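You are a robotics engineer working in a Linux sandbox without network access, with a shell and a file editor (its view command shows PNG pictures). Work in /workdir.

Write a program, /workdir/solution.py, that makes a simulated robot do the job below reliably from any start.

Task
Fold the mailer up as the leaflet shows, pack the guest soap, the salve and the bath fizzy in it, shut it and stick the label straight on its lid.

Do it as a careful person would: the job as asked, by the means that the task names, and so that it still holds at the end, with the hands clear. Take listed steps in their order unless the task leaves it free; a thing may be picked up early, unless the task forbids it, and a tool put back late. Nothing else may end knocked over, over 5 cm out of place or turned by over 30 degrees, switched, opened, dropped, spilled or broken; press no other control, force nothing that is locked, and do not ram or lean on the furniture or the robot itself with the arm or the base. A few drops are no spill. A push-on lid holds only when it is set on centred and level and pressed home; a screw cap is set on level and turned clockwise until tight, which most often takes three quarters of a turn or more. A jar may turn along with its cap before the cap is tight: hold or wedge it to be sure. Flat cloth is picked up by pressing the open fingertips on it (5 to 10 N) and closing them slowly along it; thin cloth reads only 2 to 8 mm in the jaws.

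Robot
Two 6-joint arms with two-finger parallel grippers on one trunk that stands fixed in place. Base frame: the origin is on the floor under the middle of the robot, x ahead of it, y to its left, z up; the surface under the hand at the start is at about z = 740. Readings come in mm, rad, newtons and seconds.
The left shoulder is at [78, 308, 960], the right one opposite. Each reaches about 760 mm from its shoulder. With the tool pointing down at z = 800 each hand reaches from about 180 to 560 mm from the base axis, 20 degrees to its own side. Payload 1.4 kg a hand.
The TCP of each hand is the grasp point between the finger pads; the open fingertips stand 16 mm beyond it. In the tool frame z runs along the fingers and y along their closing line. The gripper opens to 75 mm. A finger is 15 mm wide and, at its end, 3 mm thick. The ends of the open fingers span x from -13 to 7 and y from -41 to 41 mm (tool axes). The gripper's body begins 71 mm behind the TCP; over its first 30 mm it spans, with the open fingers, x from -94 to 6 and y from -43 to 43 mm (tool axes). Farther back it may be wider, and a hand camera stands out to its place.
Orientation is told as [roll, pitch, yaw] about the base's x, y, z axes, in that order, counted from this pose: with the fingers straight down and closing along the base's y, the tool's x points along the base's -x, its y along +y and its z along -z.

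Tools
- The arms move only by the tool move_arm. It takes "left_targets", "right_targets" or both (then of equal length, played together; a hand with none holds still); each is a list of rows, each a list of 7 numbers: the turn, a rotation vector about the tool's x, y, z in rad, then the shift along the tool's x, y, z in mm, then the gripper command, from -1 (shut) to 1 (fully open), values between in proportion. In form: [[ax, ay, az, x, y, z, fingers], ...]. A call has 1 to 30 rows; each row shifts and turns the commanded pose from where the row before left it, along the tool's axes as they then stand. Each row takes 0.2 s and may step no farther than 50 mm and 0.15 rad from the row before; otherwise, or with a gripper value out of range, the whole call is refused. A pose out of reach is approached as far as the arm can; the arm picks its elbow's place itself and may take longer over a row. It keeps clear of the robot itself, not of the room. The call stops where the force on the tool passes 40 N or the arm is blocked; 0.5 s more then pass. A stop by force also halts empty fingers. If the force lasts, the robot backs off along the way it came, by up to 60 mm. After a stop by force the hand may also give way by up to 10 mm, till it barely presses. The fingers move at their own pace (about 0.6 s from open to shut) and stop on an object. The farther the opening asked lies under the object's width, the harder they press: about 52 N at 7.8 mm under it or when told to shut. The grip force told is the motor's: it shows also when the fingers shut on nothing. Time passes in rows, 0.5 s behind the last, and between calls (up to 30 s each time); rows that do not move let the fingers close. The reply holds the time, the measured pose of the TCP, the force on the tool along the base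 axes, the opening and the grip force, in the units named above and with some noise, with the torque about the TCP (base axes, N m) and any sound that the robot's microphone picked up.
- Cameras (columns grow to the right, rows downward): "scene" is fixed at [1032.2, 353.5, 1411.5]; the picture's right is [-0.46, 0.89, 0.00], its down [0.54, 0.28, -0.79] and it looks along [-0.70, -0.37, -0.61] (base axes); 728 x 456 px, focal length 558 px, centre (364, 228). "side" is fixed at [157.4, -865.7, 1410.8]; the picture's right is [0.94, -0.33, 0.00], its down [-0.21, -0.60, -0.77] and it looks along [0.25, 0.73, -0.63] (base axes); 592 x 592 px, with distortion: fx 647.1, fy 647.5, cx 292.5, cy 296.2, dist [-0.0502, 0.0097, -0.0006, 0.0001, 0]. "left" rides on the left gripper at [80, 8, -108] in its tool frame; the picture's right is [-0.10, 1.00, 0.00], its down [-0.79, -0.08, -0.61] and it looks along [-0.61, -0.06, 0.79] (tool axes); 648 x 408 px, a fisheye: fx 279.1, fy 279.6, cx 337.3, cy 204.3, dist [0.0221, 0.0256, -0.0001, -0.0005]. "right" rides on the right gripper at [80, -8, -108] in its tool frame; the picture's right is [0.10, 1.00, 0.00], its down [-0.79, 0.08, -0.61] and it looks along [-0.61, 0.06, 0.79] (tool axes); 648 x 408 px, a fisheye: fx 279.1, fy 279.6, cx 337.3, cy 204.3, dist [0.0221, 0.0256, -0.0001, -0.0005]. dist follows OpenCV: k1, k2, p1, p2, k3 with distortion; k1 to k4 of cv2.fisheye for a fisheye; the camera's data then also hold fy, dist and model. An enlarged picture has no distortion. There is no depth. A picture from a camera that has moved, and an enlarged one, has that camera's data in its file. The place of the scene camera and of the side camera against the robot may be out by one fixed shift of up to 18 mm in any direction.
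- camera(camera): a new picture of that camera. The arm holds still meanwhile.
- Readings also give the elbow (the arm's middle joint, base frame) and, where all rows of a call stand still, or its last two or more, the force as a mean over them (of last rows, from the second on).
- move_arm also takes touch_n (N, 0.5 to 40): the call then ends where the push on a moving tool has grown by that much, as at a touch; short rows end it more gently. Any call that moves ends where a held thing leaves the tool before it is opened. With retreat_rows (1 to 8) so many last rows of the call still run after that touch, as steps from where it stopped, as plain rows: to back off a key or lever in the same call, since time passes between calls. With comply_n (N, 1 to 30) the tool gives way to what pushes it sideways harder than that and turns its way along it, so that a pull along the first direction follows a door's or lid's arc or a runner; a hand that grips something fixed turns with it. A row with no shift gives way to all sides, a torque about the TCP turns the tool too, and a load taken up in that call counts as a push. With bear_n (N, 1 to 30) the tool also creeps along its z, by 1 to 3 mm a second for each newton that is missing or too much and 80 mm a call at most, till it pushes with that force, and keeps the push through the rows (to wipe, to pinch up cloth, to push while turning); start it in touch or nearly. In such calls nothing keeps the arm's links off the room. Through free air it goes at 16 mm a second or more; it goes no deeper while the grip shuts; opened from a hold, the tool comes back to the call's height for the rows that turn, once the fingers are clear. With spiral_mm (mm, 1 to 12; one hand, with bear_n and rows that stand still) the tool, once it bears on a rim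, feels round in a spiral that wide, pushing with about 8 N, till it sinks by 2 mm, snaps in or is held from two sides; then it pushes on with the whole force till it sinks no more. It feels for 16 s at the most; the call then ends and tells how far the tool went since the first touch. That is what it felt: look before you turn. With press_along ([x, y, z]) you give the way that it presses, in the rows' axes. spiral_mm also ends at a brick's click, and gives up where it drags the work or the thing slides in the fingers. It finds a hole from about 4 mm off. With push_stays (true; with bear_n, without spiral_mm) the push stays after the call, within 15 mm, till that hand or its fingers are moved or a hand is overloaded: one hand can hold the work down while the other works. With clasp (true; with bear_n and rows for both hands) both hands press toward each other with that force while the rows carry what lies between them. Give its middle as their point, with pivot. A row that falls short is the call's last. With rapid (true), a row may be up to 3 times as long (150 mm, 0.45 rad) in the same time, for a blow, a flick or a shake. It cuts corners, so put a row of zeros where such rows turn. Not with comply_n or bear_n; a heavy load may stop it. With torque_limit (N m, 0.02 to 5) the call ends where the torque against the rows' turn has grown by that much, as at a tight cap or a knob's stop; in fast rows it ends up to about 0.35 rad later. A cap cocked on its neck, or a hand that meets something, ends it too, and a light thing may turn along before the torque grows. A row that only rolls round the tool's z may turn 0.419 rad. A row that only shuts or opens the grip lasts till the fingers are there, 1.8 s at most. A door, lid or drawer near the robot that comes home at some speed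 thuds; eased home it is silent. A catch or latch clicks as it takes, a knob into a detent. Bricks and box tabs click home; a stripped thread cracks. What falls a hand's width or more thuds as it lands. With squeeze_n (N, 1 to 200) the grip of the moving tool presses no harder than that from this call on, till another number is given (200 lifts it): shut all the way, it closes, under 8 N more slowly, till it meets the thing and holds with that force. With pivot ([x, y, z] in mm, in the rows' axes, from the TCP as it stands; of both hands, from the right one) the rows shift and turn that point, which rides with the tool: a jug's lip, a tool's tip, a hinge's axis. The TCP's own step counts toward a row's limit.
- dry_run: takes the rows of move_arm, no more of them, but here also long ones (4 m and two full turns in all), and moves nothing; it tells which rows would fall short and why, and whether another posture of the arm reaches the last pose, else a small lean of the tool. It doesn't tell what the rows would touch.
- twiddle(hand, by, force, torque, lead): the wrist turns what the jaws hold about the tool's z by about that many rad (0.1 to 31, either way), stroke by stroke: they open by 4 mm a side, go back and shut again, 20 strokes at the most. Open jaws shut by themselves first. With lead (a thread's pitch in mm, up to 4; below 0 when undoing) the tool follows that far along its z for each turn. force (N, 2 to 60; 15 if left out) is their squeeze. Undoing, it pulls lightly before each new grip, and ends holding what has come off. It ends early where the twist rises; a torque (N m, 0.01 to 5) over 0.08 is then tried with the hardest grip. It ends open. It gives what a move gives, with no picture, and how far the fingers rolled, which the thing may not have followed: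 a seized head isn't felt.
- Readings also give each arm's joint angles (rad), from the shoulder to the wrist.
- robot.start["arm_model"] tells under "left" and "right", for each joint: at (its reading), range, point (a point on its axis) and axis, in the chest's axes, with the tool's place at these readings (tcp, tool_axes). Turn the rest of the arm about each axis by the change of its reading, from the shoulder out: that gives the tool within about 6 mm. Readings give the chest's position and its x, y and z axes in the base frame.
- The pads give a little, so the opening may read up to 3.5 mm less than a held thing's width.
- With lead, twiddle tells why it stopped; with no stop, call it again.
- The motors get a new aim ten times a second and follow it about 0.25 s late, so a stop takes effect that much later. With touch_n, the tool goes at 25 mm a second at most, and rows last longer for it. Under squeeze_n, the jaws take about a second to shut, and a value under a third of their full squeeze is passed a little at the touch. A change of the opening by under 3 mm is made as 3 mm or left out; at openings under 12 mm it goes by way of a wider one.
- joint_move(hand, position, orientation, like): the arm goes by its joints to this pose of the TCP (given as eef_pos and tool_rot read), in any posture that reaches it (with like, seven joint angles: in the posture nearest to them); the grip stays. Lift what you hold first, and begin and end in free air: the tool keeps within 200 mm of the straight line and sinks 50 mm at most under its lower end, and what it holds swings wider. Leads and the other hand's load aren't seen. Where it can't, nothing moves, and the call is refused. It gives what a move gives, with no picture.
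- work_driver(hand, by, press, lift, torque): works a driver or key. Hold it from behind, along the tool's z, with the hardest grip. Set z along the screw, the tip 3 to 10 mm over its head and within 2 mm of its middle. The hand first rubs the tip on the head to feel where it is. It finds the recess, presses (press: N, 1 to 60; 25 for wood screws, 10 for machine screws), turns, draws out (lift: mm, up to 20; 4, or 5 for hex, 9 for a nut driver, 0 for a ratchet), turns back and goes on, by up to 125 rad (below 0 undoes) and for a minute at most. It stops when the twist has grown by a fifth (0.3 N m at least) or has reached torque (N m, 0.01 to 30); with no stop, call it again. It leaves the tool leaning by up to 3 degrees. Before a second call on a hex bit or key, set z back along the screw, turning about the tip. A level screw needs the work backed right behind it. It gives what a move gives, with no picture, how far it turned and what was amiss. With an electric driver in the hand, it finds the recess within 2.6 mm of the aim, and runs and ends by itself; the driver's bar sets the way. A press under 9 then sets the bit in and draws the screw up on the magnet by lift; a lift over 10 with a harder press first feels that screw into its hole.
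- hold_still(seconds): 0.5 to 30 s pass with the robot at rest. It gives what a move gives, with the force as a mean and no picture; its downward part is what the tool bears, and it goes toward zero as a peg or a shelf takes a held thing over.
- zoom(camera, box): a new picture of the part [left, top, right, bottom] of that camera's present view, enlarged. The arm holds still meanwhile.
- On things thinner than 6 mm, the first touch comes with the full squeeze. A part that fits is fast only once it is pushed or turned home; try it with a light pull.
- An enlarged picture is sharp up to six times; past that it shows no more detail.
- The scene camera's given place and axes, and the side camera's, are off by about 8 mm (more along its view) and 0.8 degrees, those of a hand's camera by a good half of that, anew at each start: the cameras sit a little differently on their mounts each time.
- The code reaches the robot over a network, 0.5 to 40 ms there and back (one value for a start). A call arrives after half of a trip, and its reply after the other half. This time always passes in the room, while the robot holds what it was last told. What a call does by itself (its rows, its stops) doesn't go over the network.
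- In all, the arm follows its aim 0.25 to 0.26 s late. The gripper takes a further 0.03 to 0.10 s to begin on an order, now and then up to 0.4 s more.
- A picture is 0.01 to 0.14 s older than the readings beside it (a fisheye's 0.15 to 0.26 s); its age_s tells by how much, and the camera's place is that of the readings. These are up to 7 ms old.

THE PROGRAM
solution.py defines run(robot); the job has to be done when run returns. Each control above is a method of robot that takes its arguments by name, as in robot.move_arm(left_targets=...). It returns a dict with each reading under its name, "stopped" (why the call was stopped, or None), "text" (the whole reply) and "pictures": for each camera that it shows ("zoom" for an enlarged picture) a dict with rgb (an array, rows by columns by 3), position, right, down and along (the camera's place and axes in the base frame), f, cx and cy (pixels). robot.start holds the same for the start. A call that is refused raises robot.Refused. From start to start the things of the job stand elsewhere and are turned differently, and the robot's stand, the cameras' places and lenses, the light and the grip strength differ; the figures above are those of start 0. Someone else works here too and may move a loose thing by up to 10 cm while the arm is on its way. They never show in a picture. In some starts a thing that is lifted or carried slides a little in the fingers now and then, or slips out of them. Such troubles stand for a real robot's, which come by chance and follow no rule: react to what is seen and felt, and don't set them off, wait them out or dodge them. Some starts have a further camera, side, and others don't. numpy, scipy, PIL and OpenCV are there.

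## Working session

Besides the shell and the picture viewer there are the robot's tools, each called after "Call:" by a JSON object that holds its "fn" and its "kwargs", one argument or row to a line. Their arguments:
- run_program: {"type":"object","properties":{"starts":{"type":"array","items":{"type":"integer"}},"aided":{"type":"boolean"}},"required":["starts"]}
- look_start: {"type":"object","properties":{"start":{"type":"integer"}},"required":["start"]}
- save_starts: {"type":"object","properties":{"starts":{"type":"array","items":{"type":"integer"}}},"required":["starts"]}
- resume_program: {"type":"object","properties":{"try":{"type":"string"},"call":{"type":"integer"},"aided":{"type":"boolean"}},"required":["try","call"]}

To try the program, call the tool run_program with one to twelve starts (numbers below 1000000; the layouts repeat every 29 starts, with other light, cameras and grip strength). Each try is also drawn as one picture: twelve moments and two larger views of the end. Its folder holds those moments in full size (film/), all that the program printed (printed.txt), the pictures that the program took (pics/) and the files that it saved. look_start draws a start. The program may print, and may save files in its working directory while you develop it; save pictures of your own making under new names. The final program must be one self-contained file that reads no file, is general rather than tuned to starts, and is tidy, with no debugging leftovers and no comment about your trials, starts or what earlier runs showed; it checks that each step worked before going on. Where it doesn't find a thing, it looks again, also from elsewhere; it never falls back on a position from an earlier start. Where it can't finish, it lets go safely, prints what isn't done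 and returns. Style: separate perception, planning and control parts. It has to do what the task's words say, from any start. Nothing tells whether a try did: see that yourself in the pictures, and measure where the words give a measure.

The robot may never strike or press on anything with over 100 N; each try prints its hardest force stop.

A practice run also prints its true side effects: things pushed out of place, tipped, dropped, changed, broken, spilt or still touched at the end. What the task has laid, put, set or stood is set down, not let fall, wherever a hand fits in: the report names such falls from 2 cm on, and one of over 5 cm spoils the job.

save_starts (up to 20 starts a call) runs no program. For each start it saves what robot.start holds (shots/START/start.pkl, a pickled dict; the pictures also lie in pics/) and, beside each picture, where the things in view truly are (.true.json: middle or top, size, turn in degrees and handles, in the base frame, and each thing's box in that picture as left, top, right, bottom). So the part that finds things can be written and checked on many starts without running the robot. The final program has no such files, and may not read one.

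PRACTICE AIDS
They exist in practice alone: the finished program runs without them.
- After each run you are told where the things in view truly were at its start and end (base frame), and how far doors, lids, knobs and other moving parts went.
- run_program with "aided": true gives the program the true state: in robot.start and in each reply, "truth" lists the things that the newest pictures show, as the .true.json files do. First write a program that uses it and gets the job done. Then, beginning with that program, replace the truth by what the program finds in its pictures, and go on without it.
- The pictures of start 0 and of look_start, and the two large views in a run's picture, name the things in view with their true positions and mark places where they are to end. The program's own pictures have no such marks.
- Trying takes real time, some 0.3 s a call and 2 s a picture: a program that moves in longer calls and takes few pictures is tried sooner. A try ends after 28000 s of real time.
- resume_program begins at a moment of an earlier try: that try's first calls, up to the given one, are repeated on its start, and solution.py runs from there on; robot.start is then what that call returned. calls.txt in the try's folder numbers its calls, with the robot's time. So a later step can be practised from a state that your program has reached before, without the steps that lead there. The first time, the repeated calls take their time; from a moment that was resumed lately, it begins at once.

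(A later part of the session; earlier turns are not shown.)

```bash
cd /workdir && cat src/55_worker.py src/34_folded.py src/47_pack.py
```

```text
def attempts(trouble, count=3):
    """The tries for a step; it has failed unless the loop over them is left early."""
    yield from range(count)
    raise Failure(trouble)


def require(condition, trouble):
    if not condition:
        raise Failure(trouble)


class Worker:
    """Plays strokes on the mailer, and keeps track of where it lies and how far it is folded."""

    def __init__(self, robot):
        self.rig = Rig(robot)
        self.room = Room()
        self.box = on_table(0, 0, 0)
        self.angles = dict.fromkeys(CREASES, 0.0)
        self.last = {}

    def look(self, camera):
        self.rig.wait()
        return self.rig.look(camera)

    def mailer_views(self):
        self.rig.wait()
        points = apply(self.box, 1.25 * mailer_points(self.angles))
        return {camera: self.rig.look(camera, None if camera in HANDS else points) for camera in self.rig.lenses}

    def observe(self, hand=None, *creases):
        """Measure where the mailer lies, where this hand is beside it, and how these creases stand."""
        for attempt in attempts("the mailer doesn't look as it should", 4):
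            fit = MailerFit(self.mailer_views(), self.box, self.angles, creases)
            fit.cover(wide=attempt > 0)
            fit.sharpen()
            box, angles = fit.state(fit.x)
            nearby = separation(box, self.box)[0] < 35
            self.rebase(box)
            if nearby and fit.fits():
                break
        self.angles |= {name: angles[name] for name in creases}
        if hand:
            self.rig.models[hand].correct(self.rig.read(hand), fit.hand_error(hand, self.rig.tip(hand)))

    def rebase(self, box):
        """The box is found to be here; what the hands were last told stays the same in the room."""
        change = inverse(box) @ self.box
        for hand, step in self.last.items():
            self.last[hand] = for_hand(hand, placed(change, for_hand(hand, [step])))[0]
        self.box = box

    def obstacles(self, hand):
        other = OTHER[hand]
        return np.vstack([self.room.in_the_way(other, self.rig.tip(other), self.rig.gap(other)),
                          mailer_balls(self.box, self.angles)])

    def travel(self, goals, opening=0.0, speed=230, **options):
        """Take hands through free air to these poses; one that is held up sets out anew, with a wider berth."""
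        for hand, goal in goals.items():
            require(self.room.free(hand, arm_balls(hand, joint_angles(hand, goal))) > -25, "an arm has no room for its work")
        for attempt in attempts("an arm's way is blocked"):
            routes = {hand: self.room.route(hand, self.rig.aim(hand), goal, max(opening, self.rig.gap(hand)),
                                            self.obstacles(hand), 1 + 2 * attempt) for hand, goal in goals.items()}
            paths = {hand: [(tip, self.rig.opening[hand] if 2 * index + 1 < len(route) else opening)
                            for index, tip in enumerate(route)] for hand, route in routes.items()}
            with contextlib.suppress(Blocked):
                return self.rig.move(paths, speed, **options)

    def rest(self, *hands):
        self.travel({hand: rest_pose(hand) for hand in hands or HANDS})

    def path(self, hand, stroke):
        return [(pushing(hand, self.box @ step.pose, self.box[:3, :3] @ step.force), step.opening)
                for step in for_hand(hand, stroke)]

    def here(self, hand):
        """The waypoint at which a hand has come to rest."""
        step = Waypoint((0, 0, 0), 0, opening=self.rig.opening[hand])
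        return for_hand(hand, [step.but(pose=inverse(self.box) @ self.rig.tip(hand))])[0]

    def go_both(self, strokes, speed=50, **options):
        self.last.update({hand: stroke[-1] for hand, stroke in strokes.items()})
        self.rig.move({hand: self.path(hand, stroke) for hand, stroke in strokes.items()}, speed, **options)

    def go(self, hand, stroke, speed=50, **options):
        self.go_both({hand: stroke}, speed, **options)

    def approach(self, hand, step):
        self.travel({hand: self.path(hand, [step])[0][0]}, step.opening, squeeze_n=200)

    def line_up(self, hand, step, *creases):
        """Travel to a waypoint and look at the mailer from there, till it is found where it was expected."""
        for _ in attempts("the mailer doesn't stay in its place"):
            self.approach(hand, step)
            expected = self.box
            self.observe(hand, *creases)
            if np.dot(separation(expected, self.box), (1, 150)) < 20:
                break

    def do(self, hand, stroke, speed=50, **options):
        self.line_up(hand, stroke[0])
        self.go(hand, stroke, speed, **options)

    def held_off(self, hand, direction):
        """By how much (mm) something keeps a hand from its last waypoint, in this direction."""
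        self.rig.wait()
        return (self.here(hand).pose - self.last[hand].pose)[:3, 3] @ direction

    def withdraw(self, hand, *shifts):
        self.go(hand, [self.last[hand].but(shift, force=np.zeros(3)) for shift in shifts], 120)

    def let_go(self, hand, opening=45, back=0, up=75):
        apart = self.here(hand).but((0, 0, 4), opening=opening)
        self.go(hand, [apart] * 3 + [apart.but((0, 0, up), back)], 100)

    def stand_clear(self):
        """Both hands let go of what they hold and draw back, as far as they can."""
        for hand in sorted(HANDS, key=lambda hand: -self.rig.tip(hand)[2, 3]):
            gap = self.rig.gap(hand)
            with contextlib.suppress(Failure):
                self.let_go(hand, min(gap + 24, 62) if gap > 1 else 0, 50, 25)
        for hand in HANDS:
            with contextlib.suppress(Failure):
                self.rest(hand)

    def work_through(self, steps, creases, tries=3):
        """Take these steps; after a mishap these creases are measured, and the steps are begun anew."""
        for tried in range(tries):
            try:
                if tried:
                    self.angles |= {"pitch": 0, "roll": 0}
                    self.observe(None, *creases)
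                for step in steps:
                    step(self)
                return
            except Failure:
                self.stand_clear()
                if tried == tries - 1:
                    raise

    def holds(self, hand, thickness=CARD, tolerance=2.0):
        self.rig.wait()
        return abs(self.rig.gap(hand) - thickness) < tolerance

    @contextlib.contextmanager
    def pinned(self, hand, spots, stroke, *folds, against=(0, 0)):
        """This hand holds the mailer down, out of the way of the other's stroke and of these folds."""
        other = OTHER[hand]
        obstacles = np.vstack([mailer_balls(self.box, self.angles | fold) for fold in ({}, *folds)]
                              + [self.room.in_the_way(other, self.box @ step.pose, step.opening)
                                 for step in for_hand(other, stroke)])
        pin = plan_pin(self.room, hand, self.box, spots, obstacles[obstacles[:, 2] > TABLE_Z + 5], against)
        self.approach(hand, pin[0])
        self.go(hand, pin, 80)
        yield
        self.withdraw(hand, (0, 0, 6), (0, 0, 70))

    def drag(self, strokes):
        """Both hands slide the mailer over the table."""
        self.travel({hand: self.path(hand, stroke)[0][0] for hand, stroke in strokes.items()})
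        self.go_both({hand: stroke[1:2] for hand, stroke in strokes.items()}, 100)
        with contextlib.suppress(Blocked):
            self.go_both({hand: stroke[2:-2] for hand, stroke in strokes.items()}, 30)
        self.lift_off()

    def lift_off(self):
        """The hands stop pulling before they stop pressing, or they would flick the card away."""
        self.rig.wait()
        spots = {hand: self.here(hand) for hand in HANDS}
        self.go_both({hand: [spot.but(force=newtons * DOWN) for newtons in (8, 8, 5, 2, 0)] + [spot.but((0, 0, 6))]
                      for hand, spot in spots.items()}, 20)
        self.go_both({hand: [spot.but((0, 0, 80))] for hand, spot in spots.items()}, 120)

    def better_place(self, *stages):
        """Where the mailer has more room for the first of these stages; None if it does well where it is."""
        present = room_for(self.room, stages[0], self.box).min()
        if present < 20:
            goal = plan_place(self.room, self.box, *stages)
            if room_for(self.room, stages[0], goal).min() > present + 3:
                return goal
        return None

    def carry(self, hand, goal, lift=5):
        """The hand that holds the mailer takes it to this place, if one is given."""
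        if goal is not None:
            held = self.last[hand]
            lifted = held.but((0, 0, lift), force=np.zeros(3))
            self.go(hand, [lifted])
            self.box = goal
            self.go(hand, [lifted, held])


class BlankEdges:
    """Points along the edges of the blank's panels, and which of them a camera can see."""

    ORIGIN = np.array([-240, -130])

    def __init__(self):
        self.map = np.full((420, 480), -1, np.int16)
        loops = [(0, slot[::int(np.sign(slot[0].prod()))][::-1]) for slot in SLOTS]
        for index, panel in enumerate(PANELS.values()):
            cv2.fillPoly(self.map, [np.round(panel.outline - self.ORIGIN).astype(np.int32)], index)
            loops.append((index, panel.outline))
        rims = [rim(loop, 0, 6) for _, loop in loops]
        steps = np.vstack([np.roll(points, -1, 0) - points for points in rims])
        self.panel = np.repeat([index for index, _ in loops], [len(points) for points in rims])
        self.points, self.along = np.vstack(rims) + steps / 2, unit(steps)

    def seen_from(self, view, frames):
        """The panel, the place on the face that looks at the camera and the normal in the picture, for open edges."""
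        eyes = np.array([apply(inverse(frame), view.pose[:3, 3]) for frame in frames])
        facing = unit(eyes[self.panel] - self.points - (0, 0, CARD / 2))[:, 2:]
        points = self.points + (facing > 0) * (0, 0, CARD)
        here, further, outside = (carried(frames[self.panel], points + shift)
                                  for shift in (0, self.along, 2.5 * np.cross(self.along, (0, 0, 1))))
        pixels = view.pixels(here)
        seen = view.shows(pixels) & (np.abs(facing[:, 0]) > 0.1)
        for index, (frame, eye) in enumerate(zip(frames, eyes)):
            rays = apply(inverse(frame), outside) - eye
            share = (CARD / 2 - eye[2]) / (rays[:, 2] + 1e-9)
            cells = np.clip(np.round((eye + share[:, None] * rays)[:, :2] - self.ORIGIN), 0, (479, 419)).astype(int)
            seen &= (self.map[cells[:, 1], cells[:, 0]] != index) | (share < 0) | ((share - 1) * np.linalg.norm(rays, axis=1) > 8)
        normals = unit(view.pixels(further) - pixels)[:, ::-1] * (-1, 1) * np.sign(facing)
        return self.panel[seen], points[seen], normals[seen]


EDGES = BlankEdges()
CREASES = ["pitch", "roll", *list(PANELS)[1:]]
PANEL_RIMS = [rim(panel.outline, CARD / 2, 25) for panel in PANELS.values()]


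def carried(frames, points):
    """Each point as its own frame carries it."""
    return np.einsum("nij,nj->ni", frames[:, :3, :3], points) + frames[:, :3, 3]


class MailerFit:
    """Fits the mailer's place and creases to pictures, starting from what is expected.

    The unknowns, among them how far each camera is out, are counted in units of their likely size.
    """

    def __init__(self, views, box, angles, loose):
        self.cameras, self.views, self.box = list(views), list(views.values()), box
        self.expected = np.array([angles.get(name, 0.0) for name in CREASES])
        self.spread = np.r_[20, 20, 8, [20 if name in loose else 0.4 for name in CREASES]]
        self.camera_spread = np.repeat([(1.5, 0.005) if name in HANDS else (0.6, 0) for name in views], 3, axis=1)
        self.x = np.zeros(self.spread.size + self.camera_spread.size)
        self.silhouette = Silhouette(self.views, ("teal", "wood"))

    def state(self, x):
        change = x[:self.spread.size] * self.spread
        return moved(self.box, *change[:3]), dict(zip(CREASES, self.expected + change[3:]))

    def frames(self, x):
        box, angles = self.state(x)
        return box @ np.array(list(panel_frames(angles).values()))

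    def body(self, x):
        return [*map(apply, self.frames(x), PANEL_RIMS)]

    def cover(self, wide):
        """Roughly: the mailer is laid over as much teal and as little wood as can be."""
        def merit(x):
            return self.silhouette.score(self.body(x @ free)) - (300 if wide else 1500) * np.abs(x).sum()

        free = np.eye(self.x.size)[np.flatnonzero(self.spread > 3)]
        starts = itertools.product((0, -3, 3) if wide else (0,), repeat=3)
        self.x = max((climb(merit, np.pad(start, (0, len(free) - 3)), np.full(len(free), 0.8), 3) for start in starts),
                     key=merit) @ free

    def fits(self):
        return self.silhouette.share(self.body(self.x)) > 0.88

    def slips(self, x):
        return x[self.spread.size:].reshape(-1, 6) * self.camera_spread

    def hand_error(self, hand, tip):
        """How far a hand's fingertips lie from where they were thought to be."""
        index = self.cameras.index(hand)
        slip = self.slips(self.x)[index]
        return slip[:3] + np.cross(slip[3:], (tip - self.views[index].pose)[:3, 3])

    def project(self, x, edges):
        frames = self.frames(x)
        for view, slip, (panels, points, *_) in zip(self.views, self.slips(x), edges):
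            rays = (carried(frames[panels], points) - view.pose[:3, 3] - slip[:3]) @ rotation(slip[3:])
            yield view.pixels(view.pose[:3, 3] + rays), np.linalg.norm(rays, axis=1) / view.focal[0]

    def sharpen(self):
        """Exactly: its edges are drawn to the nearest borders of teal that face the same way."""
        borders = [np.concatenate([teal_borders(view, 3), teal_borders(view, 7), np.full((2, 1, 2), 1e4)], 1)
                   for view in self.views]
        trees = [cKDTree(np.c_[points, 12 * normals]) for points, normals in borders]
        for tolerance in (5, 4, 3, 2, 2, 1.5, 1, 1):
            edges = [EDGES.seen_from(view, self.frames(self.x)) for view in self.views]
            targets, weights = [], []
            for (pixels, scale), (*_, normals), border, tree in zip(self.project(self.x, edges), edges, borders, trees):
                nearest, facing = border[:, tree.query(np.c_[pixels, 12 * normals])[1]]
                targets.append(nearest)
                weights.append(((facing * normals).sum(1) > 0.85)
                               / (1 + (np.linalg.norm(nearest - pixels, axis=1) * scale / (2 * tolerance)) ** 4))

            def misfit(x):
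                return np.concatenate([((pixels - target) * edge[2]).sum(1) * scale * weight / tolerance ** 0.5
                                       for (pixels, scale), target, edge, weight in zip(self.project(x, edges), targets, edges, weights)] + [x])

            now = misfit(self.x)
            slopes = np.array([misfit(self.x + step) - now for step in 0.01 * np.eye(self.x.size)]).T / 0.01
            self.x = self.x - np.linalg.lstsq(slopes, now, rcond=None)[0]


LABEL_SPOT = pose((21, 1, 60))


def holding_label(tilt, slant, heading, opening=0.0):
    """Fingers round the near end of a label that lies at the origin; they bend that end up by `tilt`."""
    spot = np.array([slant / 4, -33, 0])
    flat = Waypoint(spot, heading, (0, -90), opening)
    return flat.but(pose=turn_about((0, -22, 0), RIGHTWARD, -tilt) @ turn_about(spot, -DOWN, slant) @ flat.pose)


def hanging_label(hold):
    """The frame of the held label, which droops a little, in that of the fingertips."""
    return moved(inverse(holding_label(6, *hold[1:]).pose), 0, 0, 0, -6.5, -14)


def label_balls(hold):
    """Balls round the held label's free end, in the frame of the fingertips."""
    return [(*apply(hanging_label(hold), (x, 40, 0)), 10) for x in (-25, 0, 25)]


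def label_aim(slip):
    """Where to aim a label that has slid in the fingers; a slip within the measuring error counts less."""
    change = place_of(slip)
    return moved(LABEL_SPOT, *change * np.clip((change / (14, 14, 7)) ** 2, (0.3, 0.6, 0), 1))


def plan_label(room, label, box):
    """The room (mm) that the right arm has, and its holds on the label at the feeder and on the lid."""
    def room_to_take(hold):
        return min(room.margin("right", label @ step.pose) for step in take_label(hold)[:3:2])

    def room_to_lay(hold):
        stroke = placed(LABEL_SPOT, leave_label(lay_label(hold)[-1]))[1:]
        over_lid = box_distance(finger_edges(stroke[0].pose, stroke[0].opening), 0, (98, 57, 60)).min()
        return min(14 + 3 * over_lid, *(room.margin("right", box @ step.pose) for step in stroke))

    def best_hold(room_to, turn):
        return max((min(22, room_to((tilt, *turn))) - tilt / 4, (tilt, *turn)) for tilt in range(24, 55, 6))

    options = [(best_hold(room_to_take, turn), best_hold(room_to_lay, turn))
               for turn in itertools.product(range(-40, 41, 10), (0, 180))]
    (first, take), (second, lay) = max(options, key=lambda holds: holds[0][0] + holds[1][0] - abs(holds[0][1][1]) / 20)
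    return min(first + take[0] / 4, second + lay[0] / 4), take, lay


def take_label(hold):
    around = holding_label(*hold, 28).but((0, 3, -5))
    pinch = holding_label(*hold).but((0, 4, 2))
    return [around.but((0, -35, 8)), around, pinch, pinch, pinch.but((0, 0, 25)), pinch.but((0, -5, 75))]


def lay_label(hold):
    """The hanging label's far end meets the lid first, and the rest is rolled down from there."""
    pinch = holding_label(*hold)
    origin = pinch.but(-pinch.pose[:3, 3] * (0, 1, 1))
    stroke = [origin.but((-1, 47 - 77.5 * cosd(slope), 77.5 * sind(slope))) for slope in np.linspace(hold[0] + 16, 9, 6)]
    return [stroke[0].but((0, 0, 25)), *stroke]


def leave_label(pinch):
    apart = pinch.but(opening=12)
    return [apart, apart, apart.but((0, -32, 0))]


def dab(y):
    """The left hand's fingertips press the label down at one spot."""
    touch = Waypoint(apply(LABEL_SPOT, (0, y, 0)) * (-1, 1, 1), -10, (44, 16)).against(DOWN)
    return [touch.but((0, 0, 10)), touch.but(force=10 * DOWN), touch.but(force=10 * DOWN), touch.but((0, 0, 10))]


def nudge():
    """A push on the end of the front wall turns the shut box a little."""
    touch = Waypoint((85, -62, 30), 0, (10, -20))
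    return [touch.but(shift) for shift in ((0, -20, 60), (0, -15, 0), (0, 25, 0), (0, -10, 0), (0, -20, 60))]
```

```bash
cd /workdir && cat vw.py | head -90; ./lg.sh 113 52 stick_label | head -40
```

```text
import sys; sys.path.insert(0,'/workdir')
from lib import *
import lib,pickle,glob,time
np.set_printoptions(suppress=True, linewidth=170, precision=1)
def load(d,want=''):
    out=[]
    with open(d+'/views.pkl','rb') as f:
        while True:
            try: x=pickle.load(f)
            except EOFError: return out
            if want in x['tag']:
                v=View.__new__(View); v.__dict__.update(x); v.rgb=cv2.imdecode(x['rgb'],1).astype(np.float32); out.append(v)
def montage(ims,cols,w=480,name='/workdir/tmp/m.png'):
    ims=[cv2.resize(np.clip(i,0,255).astype(np.uint8),(w,int(i.shape[0]*w/i.shape[1])),interpolation=cv2.INTER_AREA) for i in ims]; h=max(i.shape[0] for i in ims)
    ims=[np.pad(i,((0,h-i.shape[0]),(0,0),(0,0))) for i in ims]; ims+=[ims[0]*0]*(-len(ims)%cols)
    cv2.imwrite(name,np.vstack([np.hstack(ims[i:i+cols]) for i in range(0,len(ims),cols)])[:,:,::-1])
def tr(V,name):
    for v in V:
        for t in v.truth:
            if t['name']==name: return np.array([*t['centre'][:2],t['yaw']])
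import io
class Up(pickle.Unpickler):
    def persistent_load(s,n): return getattr(lib,n)
def ck(path): return Up(io.BytesIO(pickle.load(open(path,'rb'))['blob'])).load()
L=pickle.load(open('/workdir/tmp/layouts.pkl','rb'))
def start_views(s):
    V={c:View(p) for c,p in pickle.load(open(f'/workdir/shots/{s}/start.pkl','rb'))['pictures'].items()}
    for v in V.values(): v.rgb=v.rgb*white_balance(v)
    return V
def true_room(s):
    l=L[s]; r=Room(); G={n:on_table(*p[:2],y)@pose((0,0,5)) for n,(p,y) in l['goods'].items()}
    r.set_leaflet(l['leaflet']); r.blocks|={n:(G[n],0,GOODS[n]) for n in G}; r.furnish(l['label']@pose((0,0,75)),G); r.table_edge=apply(l['box'],mailer_points({}))[:,0].min()-10; r.goods=G; return r
SHORT={'front wall':'front','back wall':'back','lid':'lid'}
def tname(n):
    n=n.replace('mailer ','')
    return SHORT.get(n,n.replace('wall top','top').replace(' wall','').replace('lid wing','flap').replace('lid ','').replace('tuck flap','tuck'))
def abbr(n): return ''.join(w[0] for w in n.split()) if ' ' in n else n
def observations(d):
    """lazy list of observations: dict(n,hand,names,tag,raw views)"""
    out={}
    with open(d+'/views.pkl','rb') as f:
        while True:
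            try: x=pickle.load(f)
            except EOFError: break
            if x['obs']: out.setdefault(x['obs'][0],[]).append(x)
    return out
def decode(xs):
    V={}
    for x in xs:
        v=View.__new__(View); v.__dict__.update(x); v.rgb=(cv2.imdecode(x['rgb'],1)*x['gain']).astype(np.float32); V[x['cam']]=v
    return V
def true_state(V):
    v0=list(V.values())[0]
    T={t['name']:t for v in V.values() for t in v.truth}; m=T.get('mailer')
    P={tname(n):t for n,t in T.items() if 'now' in t}; A={n:t['now'] for n,t in P.items()}|{'pitch':m['tilt']}; B=on_table(*m['centre'][:2],m['yaw'])
    for w in('front','back'):
        ears=[n for n in P if n.endswith(w+' ear') or w=='back' and 'flap' in n]
        if w not in P and ears:
            def err(a):
                fr=panel_frames(v0.angles|A|{w:a}); return sum(np.linalg.norm(apply(B@fr[n],[*(PANELS[n].outline.min(0)+PANELS[n].outline.max(0))/2,1.5])-P[n]['centre'])**2 for n in ears)
            A[w]=float(min(np.arange(0,140),key=err))
    return v0.gauge@B,A
def wire(v,box,angles,col=(255,0,0),im=None):
    im=np.clip(v.rgb,0,255).astype(np.uint8).copy() if im is None else im; fr=panel_frames(angles)
    for n,p in PANELS.items(): cv2.polylines(im,[np.round(16*v.pixels(apply(box@fr[n],rim(p.outline,1.5)))).astype(np.int32)],True,col,1,cv2.LINE_AA,4)
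    return im
def why(room,hand,tip,opening=None):
    a=joint_angles(hand,tip); e=2*np.degrees(np.r_[a-JOINT_LOW,JOINT_HIGH-a]); C={f'J{e.argmin()%6+1}{"-+"[e.argmin()//6]}':e.min(),'reach':10+spare_reach(a)}
    B=arm_balls(hand,a); d=B[:,2]-TABLE_Z-B[:,3]; C[f'table{d.argmin()}']=d.min()
    for n,(f,m,h) in room.blocks.items():
        d=box_distance((B[:,:3]-f[:3,3])@f[:3,:3],m,h)-B[:,3]; C[f'{n[:4]}{d.argmin()}']=d.min()
    k=min(C,key=C.get); return f'{C[k]:.0f}{k}'
===== stick_label call 555
    find_label {'label': '390,-413,-86'}
    find_label {'label': '390,-414,-85'}
    plan_label ((17.96457076226131), (54, -10, 0), (36, -10, 0))
    plan_label ((17.96457076226131), (54, -10, 0), (30, -10, 0))
    plan_label (22.0, (30, 20, 180), (36, 20, 180))
    sight_thing -1.9,-0.7,0.2
   !![569] stopped in row 7 (right hand): the force on the tool passed its limit at 58 N (the readings are from after the stop); 
MISHAP stick_label an arm was held up (stopped in row 7 (right hand): the force on the tool passed its limit at 58 N (the readings are from after the 
#569 at L(-314,-102,218) F(0,-3,0) g0.0 R(406,-1,88) F(-2,-2,3) g0.3 
#575 let_go L(-313,-80,292) F(-2,-4,-4) g0.0 
#576 let_go R(400,-33,157) F(-1,1,-3) g0.3 
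----- stick_label again
    find_label {}
    find_label {}
    find_label {}
    find_label {'label': '718,-356,-17'}
    plan_label ((-38.98330079360578), (24, -30, 0), (48, -30, 0))
    plan_label ((-39.11928047659724), (24, -30, 180), (24, -30, 180))
    plan_label ((-38.98330079360578), (24, -30, 0), (48, -30, 0))
    sight_thing None
    find_label {}
    find_label {'label': '482,-271,20'}
    plan_label ((-16.177041543896948), (24, -20, 0), (36, -20, 0))
    plan_label ((-16.177041543896948), (24, -20, 0), (48, -20, 0))
    plan_label ((-16.177041543896948), (24, -20, 0), (36, -20, 0))
   !![611] stopped in row 30 (right hand): the force on the tool passed its limit at 46 N (the readings are from after the stop); 
   !![613] stopped in row 5 (right hand): the force on the tool passed its limit at 53 N (the readings are from after the stop); 
   !![615] stopped in row 5 (right hand): the force on the tool passed its limit at 56 N (the readings are from after the stop); 
MISHAP stick_label an arm's way is blocked
#615 at L(-314,-106,220) F(0,4,1) g0.0 R(361,182,120) F(2,-3,13) g27.3 
#621 let_go L(-313,-85,295) F(0,-5,-4) g0.0 
#622 let_go R(426,202,165) F(-9,-8,0) g51.6 
----- stick_label again
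    find_label {}
    find_label {'label': '479,-295,-12'}
    plan_label ((-31.786079214869496), (24, 10, 0), (42, 10, 0))
    plan_label ((-31.786079214869496), (24, 10, 0), (36, 10, 0))
    plan_label ((10.19811497704248), (36, 0, 180), (30, 0, 180))
#645 face_label_hand R(83,-82,88) F(-1,1,-4) g0.0 | off -5,16,7
```

```bash
cd /workdir && ls runs/113_start52 runs/113_start52/film; ls runs/113_start52/pics | tail -30 | tr '\n' ' '; sed -n '566,572p' runs/113_start52/calls.txt | cut -c1-1200; cat src/50_control.py
```

```text
runs/113_start52:
calls.txt
ck_explore.pkl
ck_fold_flaps.pkl
ck_fold_left_ears.pkl
ck_fold_left_side.pkl
ck_fold_right_ears.pkl
ck_fold_right_side.pkl
ck_fold_tuck.pkl
ck_pack.pkl
ck_place_blank.pkl
ck_press_lid_home.pkl
ck_raise_walls.pkl
ck_shut_lid.pkl
ck_stick_label.pkl
film
film.png
log.txt
p01_fail.png
p02_fail.png
p03_fail.png
pics
printed.txt
solution.py
views.pkl

runs/113_start52/film:
00_0s.png
01_51s.png
02_84s.png
03_124s.png
04_223s.png
05_346s.png
06_533s.png
07_705s.png
08_842s.png
09_977s.png
10_1062s.png
11_1192s.png
872_right.json 872_right.png 875_right.json 875_right.png 879_zoom.json 879_zoom.png 880_right.json 880_right.png 881_left.json 881_left.png 882_zoom.json 882_zoom.png 885_zoom.json 885_zoom.png 886_right.json 886_right.png 887_left.json 887_left.png 888_zoom.json 888_zoom.png 890_left.json 890_left.png 892_zoom.json 892_zoom.png 893_right.json 893_right.png 894_left.json 894_left.png 895_zoom.json 895_zoom.png 566 854.6 s move_arm
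567 855.7 s hold_still
568 855.7 s camera
569 857.6 s move_arm
570 857.6 s zoom
571 857.7 s camera
572 857.7 s camera
# ======================================================================================
# Control
# ======================================================================================

def read_tip(reply, hand):
    """A hand's fingertip pose as its motors tell it."""
    roll, pitch, yaw = reply[f"{hand}_tool_rot"]
    axes = (rotation((0, 0, yaw)) @ rotation((0, pitch, 0)) @ rotation((roll, 0, 0))
            @ np.diag([-1.0, 1.0, -1.0]))
    return pose(reply[f"{hand}_eef_pos"], axes) @ pose(TIP_FROM_TCP)


class Rig:
    """Moves the hands to true poses and takes pictures whose cameras stand at true poses."""

    ROW_SECONDS, ROWS_PER_CALL = 0.2, 30

    def __init__(self, robot):
        self.robot = robot
        self.readings = {k: v for k, v in robot.start.items() if k != "pictures"}
        self.lenses = {name: View(picture) for name, picture in robot.start["pictures"].items()}
        self.fixed = {name: np.eye(4) for name in self.lenses if name not in HANDS}
        self.gains = {name: white_balance(view) for name, view in self.lenses.items()}
        self.clicked = False
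        self.unsure = set()
        self.command = {hand: self.read(hand) for hand in HANDS}
        self.opening = {hand: FULL_GAP for hand in HANDS}
        self.models = {hand: ArmModel(hand, inverse(self.read(hand)) @ self.lenses[hand].pose)
                       for hand in HANDS}

    def read(self, hand):
        return read_tip(self.readings, hand)

    def tip(self, hand):
        return self.models[hand].true_pose(self.read(hand))

    def aim(self, hand):
        return self.models[hand].true_pose(self.command[hand])

    def gap(self, hand):
        return self.readings[f"{hand}_finger_gap"]

    def force(self, hand):
        return np.array(self.readings[f"{hand}_contact_force"])

    def note(self, reply):
        self.readings.update({k: v for k, v in reply.items() if k != "pictures"})
        self.clicked |= bool(re.search("^heard.*click", reply["text"], re.MULTILINE))
        return reply["stopped"]

    def camera_pose(self, camera):
        if camera in HANDS:
            return self.models[camera].camera_on(self.tip(camera))
        return self.fixed[camera] @ self.lenses[camera].pose

    def look(self, camera, points=None):
        """A new picture; with points, an enlarged one that just holds them."""
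        lens = self.lenses[camera]
        told = self.read(camera) @ self.models[camera].mount if camera in HANDS else lens.pose
        true = self.camera_pose(camera)
        if points is None:
            view = View(self.robot.camera(camera=camera)["pictures"][camera])
        else:
            pixels = lens.pixels(apply(lens.pose @ inverse(true), points))
            low = np.clip(pixels.min(0), 0, lens.size - 24)
            high = np.clip(pixels.max(0), low + 24, lens.size)
            box = [int(v) for v in (*low, *high)]
            view = View(self.robot.zoom(camera=camera, box=box)["pictures"]["zoom"])
        view.pose = true @ inverse(told) @ view.pose
        view.rgb = (view.rgb * self.gains[camera]).astype(np.float32)
        return view

    def wait(self, seconds=0.5):
        self.note(self.robot.hold_still(seconds=seconds))

    def aim_anew(self, hand):
        """Rows are relative, and a stop leaves it unknown to what; so the aim is then given outright."""
        axes = self.command[hand][:3, :3] @ np.diag([-1.0, 1.0, -1.0])
        angles = np.r_[np.arctan2(axes[2, 1], axes[2, 2]), -np.arcsin(axes[2, 0]), np.arctan2(axes[1, 0], axes[0, 0])]
        with contextlib.suppress(self.robot.Refused):
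            if not self.note(self.robot.joint_move(hand=hand, position=apply(self.command[hand], -TIP_FROM_TCP).tolist(),
                                                   orientation=angles.tolist(), like=self.readings[f"{hand}_joint angles"])):
                self.unsure.remove(hand)

    def move(self, paths, speed=150.0, **options):
        """Play a list of (true pose, opening) for one hand or both."""
        aims = subdivide({hand: [(self.aim(hand), self.opening[hand])] + path for hand, path in paths.items()},
                         speed * self.ROW_SECONDS, 0.13)
        aims = {hand: [(within_reach(hand, self.models[hand].read_pose(tip)), opening) for tip, opening in rows]
                for hand, rows in aims.items()}
        for _ in range(10):
            aims = subdivide({hand: [(self.command[hand], self.opening[hand])] + rows for hand, rows in aims.items()},
                             46, 0.145)
            done = self.play({hand: rows[:self.ROWS_PER_CALL] for hand, rows in aims.items()}, **options)
            aims = {hand: rows[done:] for hand, rows in aims.items()}
            if not any(aims.values()):
                return
        raise Blocked("an arm can't get to its pose")

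    def play(self, aims, **options):
        """One call of move_arm through these (read pose, opening) rows; returns how many it got through."""
        targets = {}
        for hand in sorted(self.unsure):
            self.aim_anew(hand)
        for hand, rows in aims.items():
            tcps = [tip @ pose(-TIP_FROM_TCP) for tip, _ in [(self.command[hand], None)] + rows]
            steps = [inverse(a) @ b for a, b in zip(tcps, tcps[1:])]
            targets[f"{hand}_targets"] = [
                [*rotation_vector(step[:3, :3]).tolist(), *step[:3, 3].tolist(),
                 float(np.clip(2 * opening / FULL_GAP - 1, -1, 1))]
                for step, (_, opening) in zip(steps, rows)]
        try:
            stopped = self.note(self.robot.move_arm(**targets, **options))
        except self.robot.Refused as refusal:
            raise Blocked(f"a move was refused ({refusal})") from None
        cut_short = [int(row) for row in re.findall(r"\brow (\d+)", self.readings["text"])]
        done = max(cut_short, default=len(rows))
        for hand, rows in aims.items():
            self.command[hand], self.opening[hand] = rows[done - 1]
        for hand in HANDS:
            short = f"{hand} hand out of reach" in self.readings["text"]
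            if short and separation(self.command[hand], self.read(hand))[0] > 20:
                stopped = stopped or "out of reach"
            if short or stopped and (hand in aims or f"{hand} hand" in stopped):
                self.unsure.add(hand)
                self.command[hand] = self.read(hand)
        if stopped and "left the tool" not in stopped:
            raise Blocked(f"an arm was held up ({stopped})")
        return done


def subdivide(paths, *longest):
    """Rows that lead along paths of (pose, opening) in step, none longer than these mm and rad."""
    rows = {hand: [] for hand in paths}
    for index in range(1, max(map(len, paths.values()))):
        legs = {hand: (path + index * path[-1:])[index - 1:index + 1] for hand, path in paths.items()}
        spans = np.array([separation(start[0], end[0]) for start, end in legs.values()])
        count = max(1, int(np.ceil((spans / longest).max())))
        for hand, ((start, was), (end, opening)) in legs.items():
            rows[hand] += [(blend(start, end, share), was + share * (opening - was))
                           for share in np.arange(1, count + 1) / count]
    return rows
```

```bash
cd /workdir && ls runs/113_start52/pics | grep '^5[67]' | grep png | tr '\n' ' '; cat > tmp/a1.py <<'E'
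from vw import *
V=load('runs/113_start52')
print([(v.tag,v.cam) for v in V if 'label' in v.tag][:14])
E
./py tmp/a1.py; sed -n 1,200p exp/dev.py | head -150
```

```text
567_zoom.png 568_right.png 569_left.png 570_zoom.png 577_zoom.png 578_right.png 579_left.png [('peel_label', 'right'), ('peel_label', 'right'), ('face_label_hand', 'scene'), ('face_label_hand', 'right'), ('face_label_hand', 'left'), ('face_label_hand', 'side'), ('face_label_hand', 'scene'), ('face_label_hand', 'right'), ('face_label_hand', 'left'), ('face_label_hand', 'side'), ('face_label_hand', 'scene'), ('face_label_hand', 'right'), ('face_label_hand', 'left'), ('face_label_hand', 'side')]


import pickle, base64, zlib, io, sys, time, traceback
np.set_printoptions(suppress=True, linewidth=170, precision=1)
SHORT={'front wall':'front','back wall':'back','lid':'lid'}
def tname(n):
    n=n.replace('mailer ','')
    return SHORT.get(n,n.replace('wall top','top').replace(' wall','').replace('lid wing','flap').replace('lid ','').replace('tuck flap','tuck'))
def abbr(n): return ''.join(w[0] for w in n.split()) if ' ' in n else n
def say(*a):
    with open('log.txt','a') as f: f.write(" ".join(str(x) for x in a).replace("np.float64","")+'\n')
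def fmt(v,d=0): return ','.join(f'{x:.{d}f}' for x in v)
class Counter:
    def __init__(s,robot,n=0): s._r=robot; s.n=n; s.start=robot.start; s.Refused=robot.Refused; s.truth=robot.start.get('truth',[])
    def __getattr__(s,k):
        f=getattr(s._r,k)
        def g(**kw):
            if s.n>1700: raise RuntimeError('too many calls')
            try: r=f(**kw)
            except s.Refused as e: say('   !! refused',k,e); raise
            s.n+=1
            if 'truth' in r: s.truth=r['truth']
            extra=[l for l in r['text'].split('\n') if not l.startswith(('left_','right_','clock','chest','left joints','right joints','taken','stops so far','hardest press')) and 'times;' not in l]
            if extra and k in('move_arm','hold_still','joint_move'): say('   !![%d]'%s.n,' | '.join(extra)[:200])
            return r
        return g
def tangles(job): return {tname(t['name']):t['now'] for t in job.rig.robot.truth if 'now' in t}
def tbox(job):
    for t in job.rig.robot.truth:
        if t['name']=='mailer': return np.array([*t['centre'],t['yaw'],t['tilt']])
def where():
    f=sys._getframe(2); out=[]
    while f and len(out)<2:
        if f.f_code.co_name in Job.__dict__ or f.f_code.co_name in('carry','pinned','let_go'): out.append(f.f_code.co_name)
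        f=f.f_back
    return out[0] if out else ''
def status(job,tag,hands=HANDS):
    r=job.rig; b=tbox(job); G=job.__dict__.get('gauge'); A=tangles(job); old=job.__dict__.setdefault('told',{})
    ch={k:v for k,v in A.items() if abs(v-old.get(k,0))>1.5}; old.update(ch)
    say(f'#{r.robot.n} t{r.readings["clock"]:.0f} {tag}',*[f"{h[0].upper()}({fmt(apply(inverse(job.box),r.tip(h)[:3,3]))}) F({fmt(r.force(h)@job.box[:3,:3])}) g{r.gap(h)}" for h in hands],'|',' '.join(f'{abbr(k)}={v:.0f}' for k,v in ch.items()),
        '' if b is None or G is None else f'| off {fmt(place_of(inverse(job.box)@G@on_table(b[0],b[1],b[3])))} z{b[2]-741:.0f} tilt{b[4]:.0f}')
NP=[0]
def peek(job,tag,at=(0,20,60),rad=190,cams=None):
    ims=[]
    for c in cams or job.rig.fixed:
        v=_look(job.rig,c,None if c in HANDS else apply(job.box,np.array(at)+rad*np.r_[np.eye(3),-np.eye(3)]*[1,1,.6]))
        ims.append(cv2.resize(v.rgb,(int(v.size[0]*400/v.size[1]),400),interpolation=cv2.INTER_AREA))
    NP[0]+=1; cv2.imwrite(f'p{NP[0]:02d}_{tag}.png',np.clip(np.hstack(ims)[:,:,::-1],0,255).astype(np.uint8))
class Pk(pickle.Pickler):
    def persistent_id(s,o): return o.__name__ if isinstance(o,type) and globals().get(o.__name__) is o else None
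class Up(pickle.Unpickler):
    def persistent_load(s,n): return globals()[n]
def checkpoint(job,name):
    job.rig.wait(); r=job.rig; rb=r.robot; r.robot=None
    for v in r.lenses.values(): v.rgb=None; v.__dict__.pop('colours',None)
    f=io.BytesIO(); Pk(f).dump(job); r.robot=rb
    pickle.dump(dict(n=rb.n,blob=f.getvalue(),name=name),open(f'ck_{name}.pkl','wb')); say('=====',name,'call',rb.n)
JOB=[None]
def begin(robot):
    if not STATE: job,name=Job(Counter(robot)),'survey'
    else:
        st=pickle.loads(zlib.decompress(base64.b64decode(STATE))); name=st['name']
        job=Up(io.BytesIO(st['blob'])).load(); job.rig.robot=Counter(robot,st['n'])
    JOB[0]=job; job.next=name; return job
def est(job,h):
    rig=job.rig; q=joint_angles(h,rig.read(h)); t,P,D=arm_chain(q); tau=(joint_angles(h,rig.command[h])-q)*JOINT_STIFFNESS
    W=1/(np.radians([.2,.25,.2,.35,.25,.4])*JOINT_STIFFNESS)
    return ((np.linalg.lstsq(np.cross(D,t[:3,3]-P)/1000*W[:,None],tau*W,rcond=None)[0]*(1,SIDE[h],1))@job.box[:3,:3]).round()
_look=Rig.look; OBS=[0,None]
def look(rig,c,points=None):
    v=_look(rig,c,points); job=JOB[0]; d=dict(v.__dict__); d['rgb']=None
    d.update(cam=c,tag=where(),obs=OBS[1],n=rig.robot.n,gain=rig.gains[c],truth=rig.robot.truth,tips={h:(rig.tip(h),rig.gap(h)) for h in HANDS},box=job.box,angles=dict(job.angles),gauge=job.__dict__.get('gauge'))
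    d['rgb']=cv2.imencode('.jpg',np.clip(np.round(v.rgb/rig.gains[c]),0,255).astype(np.uint8),[cv2.IMWRITE_JPEG_QUALITY,96,cv2.IMWRITE_JPEG_SAMPLING_FACTOR,cv2.IMWRITE_JPEG_SAMPLING_FACTOR_444])[1]
    with open('views.pkl','ab') as f: pickle.dump(d,f)
    v.truth=rig.robot.truth; return v
Rig.look=look
_go=Worker.go_both
def go_both(job,strokes,speed=50,**o):
    r=_go(job,strokes,speed,**o); status(job,where(),list(strokes)); return r
Worker.go_both=go_both
_wait=Rig.wait
def wait(rig,seconds=0.5):
    _wait(rig,seconds)
    if seconds>2: status(JOB[0],'held')
Rig.wait=wait
def true_state(job,views):
    T={t['name']:t for v in views for t in v.truth}; m=T.get('mailer')
    if m is None: return None,{}
    P={tname(n):t for n,t in T.items() if 'now' in t}; A={n:t['now'] for n,t in P.items()}|{'pitch':m['tilt']}; B=on_table(*m['centre'][:2],m['yaw'])
    for w in('front','back'):
        ears=[n for n in P if n.endswith(w+' ear') or w=='back' and 'flap' in n]
        if w not in P and ears:
            def err(a):
                fr=panel_frames(job.angles|A|{w:a}); return sum(np.linalg.norm(apply(B@fr[n],[*(PANELS[n].outline.min(0)+PANELS[n].outline.max(0))/2,1.5])-P[n]['centre'])**2 for n in ears)
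            A[w]=float(min(np.arange(0,140),key=err))
    return job.gauge@B,A
_observe=Worker.observe; _views=Worker.mailer_views; SEEN=[None]
def mailer_views(job,*a): SEEN[0]=_views(job,*a); return SEEN[0]
Worker.mailer_views=mailer_views
def observe(job,hand=None,*names):
    OBS[1]=(job.rig.robot.n,hand,names); was=job.box; t=time.process_time(); tip=job.rig.tip(hand or 'left')
    _observe(job,hand,*names)
    OBS[1]=None; B,A=true_state(job,SEEN[0].values()) if 'gauge' in job.__dict__ else (None,{})
    e=np.zeros(3) if B is None else place_of(inverse(B)@job.box); dt=(job.rig.tip(hand or 'left')-tip)[:3,3]@job.box[:3,:3]
    say(f'#{job.rig.robot.n}   observe',where(),hand,fmt(place_of(job.box)),'moved',fmt(place_of(inverse(was)@job.box)),' '.join(f'{abbr(n)}={job.angles.get(n,0):.0f}'+(f'({A[n]:.0f})' if n in A else '') for n in names),
        'ERR '+fmt(e,1) if abs(e).max()>2.2 else '','trim '+fmt(dt) if abs(dt).max()>2.5 else '',f'{time.process_time()-t:.1f}s')
Worker.observe=observe
def spy(name,show):
    f=globals()[name]
    def g(*a,**k):
        t=time.process_time(); r=f(*a,**k); say('   ',name,show(r,*a),f'{time.process_time()-t:.1f}s'); return r
    globals()[name]=g
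spy('plan_place',lambda r,room,box,stage,*l:f'{stage} {fmt(place_of(box))} ({room_for(room,stage,box).min():.0f}) -> {fmt(place_of(r))} ({room_for(room,stage,r).min():.0f})')
spy('plan_heave',lambda r,*a:[fmt(x) for x in r]); spy('plan_second_heave',lambda r,*a:r); spy('plan_label',lambda r,*a:r); spy('calibrate',lambda r,m,s,*a:(len(s),fmt(place_of(r))))
spy('find_goods',lambda r,*a:{k:fmt(place_of(v)) for k,v in r.items()}); spy('find_label',lambda r,*a:{k:fmt(place_of(v)) for k,v in r.items()}); spy('find_leaflet',lambda r,*a:fmt(place_of(r)))
_held=Worker.held_off
def held_off(job,hand,d): r=_held(job,hand,d); say('    held_off',round(r,1)); return r
Worker.held_off=held_off
_fit=fit_thing
def fit_thing(views,name,guess,*a):
    r=_fit(views,name,guess,*a)
    if sys._getframe(1).f_code.co_name in Job.__dict__: say('    fit',name,None if r is None else fmt([*place_of(inverse(guess)@r),(inverse(guess)@r)[2,3]],1))
    return r
class Until(Exception): pass
def steps(job,until=None):
    skip=[job.next]
    def wrap(s):
        def f(job):
            n=s.__name__
            if skip and n!=skip[0]: return
            if skip: skip.pop()
            else: seen=job.__dict__.setdefault('seen',[]); seen.append(n); checkpoint(job,n) if seen.count(n)==1 else say('-----',n,'again')
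            if n==until: raise Until
            job.now=n
            try: s(job)
            except Failure as e: say('MISHAP',n,str(e)[:150]); status(job,'at'); peek(job,'fail',cams=list(job.rig.lenses)); raise
            finally: job.now=None
            if n=='survey' and tbox(job) is not None: b=tbox(job); job.gauge=job.box@inverse(on_table(b[0],b[1],b[3]))
        return f
    try:
        for part,(S,C,*k) in ({'survey':([Job.survey,Job.explore],[],1)}|PARTS).items():
            job.part=part; job.work_through([*map(wrap,S)],C,*k)
        checkpoint(job,'end'); say('FINISHED')
    except Until: say('FINISHED')
    except Failure as e: say('FAILED',part,e)
    except Exception: say('FAILED',part,traceback.format_exc())
def close(job,tag,cam,at,rad=15):
    v=_look(job.rig,cam,np.array(at)+rad*np.r_[np.eye(3),-np.eye(3)]); NP[0]+=1; cv2.imwrite(f'p{NP[0]:02d}_{tag}.png',np.clip(v.rgb[:,:,::-1],0,255).astype(np.uint8))
_feel=Job.feel_floor
def feel_floor(job,*a): r=_feel(job,*a); say('    floor',round(r,1)); return r
```

View /workdir/runs/113_start52/p01_fail.png

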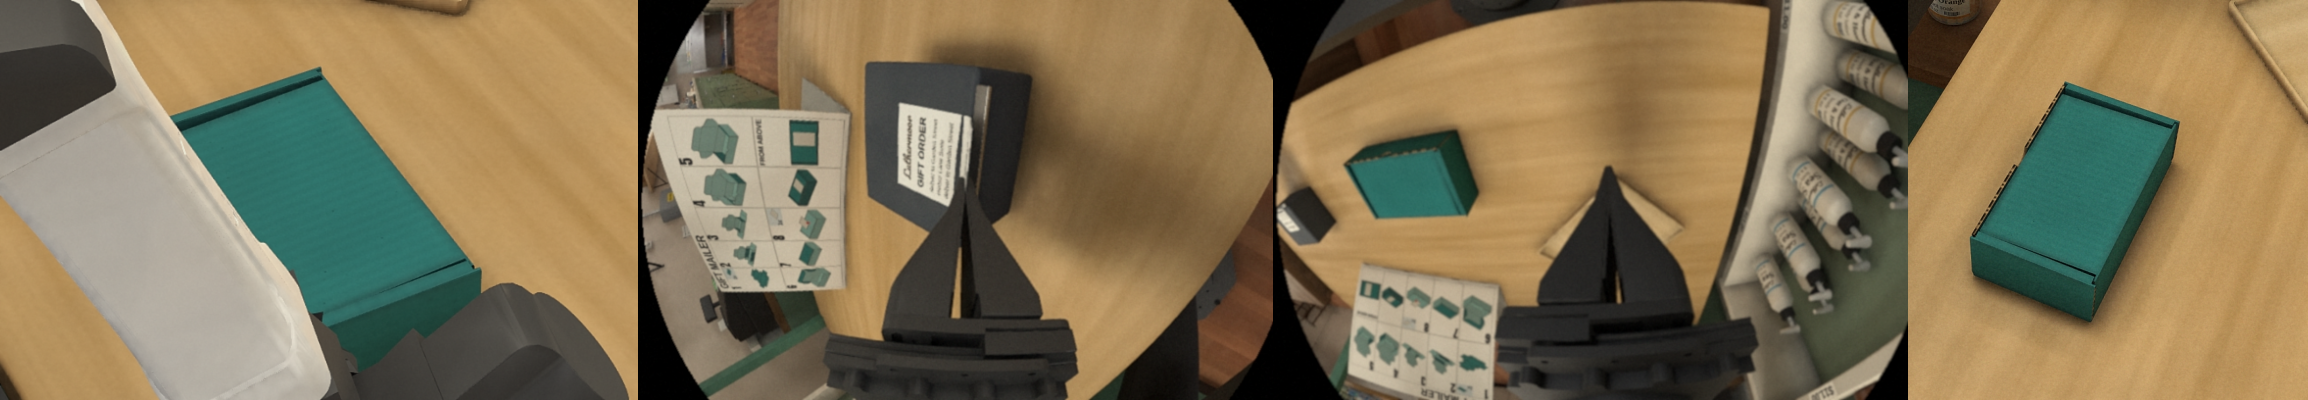

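```bash
cd /workdir && ./lg.sh 113 57 stick_label | head -24; sed -n '/^def fit_thing/,/^def find_goods/p' src/32_things.py; grep -n -A14 "^def sight_thing" src/*.py | cut -d- -f3- | head -30; grep -n -B1 -A8 "def set_feeder" src/42_room.py; grep -n '"label"\|loose label' src/32_things.py
```

```text
===== stick_label call 559
    find_label {'label': '440,-452,-92'}
    find_label {'label': '441,-451,-93'}
    plan_label (22.0, (42, 0, 0), (36, 0, 0))
    plan_label (22.0, (42, 0, 0), (30, 0, 0))
    plan_label (22.0, (24, 20, 180), (36, 20, 180))
    sight_thing 1.5,-0.7,-2.1
#572 peel_label R(446,36,163) F(1,2,-3) g0.0 | off -2,1,0
#578   observe fetch_label right 382,-7,-91 moved 1,0,0  ERR 2.5,-1.6,0.2 
#584   observe fetch_label left 382,-7,-91 moved 0,0,0  ERR 2.6,-1.7,0.2 trim -4,-2,7
    fit loose label None
    find_label {'label': '440,-452,-93'}
    find_label {'label': '441,-450,-93'}
    plan_label (22.0, (42, 0, 0), (36, 0, 0))
    plan_label (22.0, (42, 0, 0), (30, 0, 0))
    plan_label (22.0, (24, 20, 180), (36, 20, 180))
    sight_thing 1.0,-0.9,-2.0
#600 peel_label R(445,36,163) F(2,4,0) g0.0 | off -3,2,0
#606   observe fetch_label right 382,-7,-91 moved 0,0,0  ERR 2.3,-1.6,0.2 
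#612   observe fetch_label left 381,-8,-91 moved 1,0,0  ERR 3.0,-1.9,0.2 trim -4,1,5
    fit loose label None
    find_label {'label': '440,-452,-93'}
    find_label {'label': '441,-451,-93'}
    plan_label (22.0, (42, 0, 0), (36, 0, 0))
def fit_thing(views, name, guess, turns=(0,)):
    """A good's or the label's frame, from its outline near a guess; None if it doesn't show there."""
    colours, rims, steps = LOOKS[name]
    silhouette = Silhouette(views, colours)

    def body(change, scale=1.0):
        return [apply(moved(guess, *change), points * (scale, scale, 1)) for points in rims]

    def merit(change):
        return silhouette.score(body(change)) if np.hypot(*change[:2]) < 30 else -np.inf

    best = max((climb(merit, turn * np.eye(len(steps))[2], steps) for turn in turns), key=merit)
    stands_out = silhouette.share(body(best)) > max(0.62, silhouette.share(body(best, 1.45)) + 0.27)
    return moved(guess, *best) if stands_out else None


def sight_thing(view, name, guess):
    """The frame nearest to a guess that lies on a camera's line of sight to a thing; None if it doesn't show."""
    seen = fit_thing([view], name, guess)
    if seen is None:
        return None
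    shift, ray = (seen - guess)[:3, 3], unit((seen - view.pose)[:3, 3])
    return pose(shift - (shift @ ray) * ray) @ guess


def find_goods(views, names, region):
src/32_things.py:81:def sight_thing(view, name, guess):
    """The frame nearest to a guess that lies on a camera's line of sight to a thing; None if it doesn't show."""
    seen = fit_thing([view], name, guess)
    if seen is None:
        return None
    shift, ray = (seen - guess)[:3, 3], unit((seen - view.pose)[:3, 3])
    return pose(shift - (shift @ ray) * ray) @ guess


def find_goods(views, names, region):
    """The frames of those of these goods that the pictures show in a region, near each other."""
    def allowed(points):
        spans = [np.linalg.norm((points - frame[:3, 3])[..., :2], axis=-1) for frame in goods.values()]
        return np.all([region(points), *((span > 40) & (span < 300) for span in spans)], 0)

65-
66:    def set_feeder(self, label):
67-        self.blocks |= {"feeder": (label, (0, 38, -LABEL_HEIGHT), (60, 60, 76)), "label": (label, 0, (30, 45, 1))}
68-
69-    def clearance(self, points, *names):
70-        """How far points are from the nearest block, or from the nearest of these."""
71-        return np.min([box_distance((points - frame[:3, 3]) @ frame[:3, :3], middle, half)
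72-                       for frame, middle, half in map(self.blocks.get, names or self.blocks)], 0)
73-
74-    def from_rim(self, points):
61:         "label": (("white", "wood pale grey black"), LABEL, (8, 8, 8)),
62:         "loose label": (("white pale", "wood teal"), LABEL, (6, 6, 6))}
110:    frame = fit_thing(views, "label", guess @ pose((0, 0, LABEL_HEIGHT)))
111:    return {} if frame is None else {"label": frame}
```

```bash
cd /workdir && cat > tmp/a1.py <<'E'
from vw import *
ims=[]
for r in ('113_start57','113_start86','113_start52'):
    V=[v for v in load('runs/'+r,'label') if v.cam=='right']
    v=[v for v in V if v.tag=='peel_label'][0]; ims.append(v.rgb); print(r,v.n,[(t['name'],np.round(t['centre']),t.get('yaw'),t.get('size')) for t in v.truth if 'label' in t['name']])
    w=[v for v in V if v.tag=='fetch_label']
    if w: ims.append(w[0].rgb)
montage(ims[:6],2,640)
E
./py tmp/a1.py
```

```text
113_start57 571 [('label', array([ 443., -452.,  815.]), -93.0, [60.0, 90.0, 0.0]), ('label feeder', array([ 481., -454.,  777.]), -93.0, [120.0, 118.0, 75.0])]
113_start86 581 [('label', array([ 443., -452.,  815.]), -93.0, [60.0, 90.0, 0.0]), ('label feeder', array([ 481., -454.,  777.]), -93.0, [120.0, 118.0, 75.0])]
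113_start52 568 [('label', array([ 389., -414.,  815.]), -85.0, [60.0, 90.0, 0.0]), ('label feeder', array([ 427., -411.,  777.]), -85.0, [120.0, 118.0, 75.0])]
```

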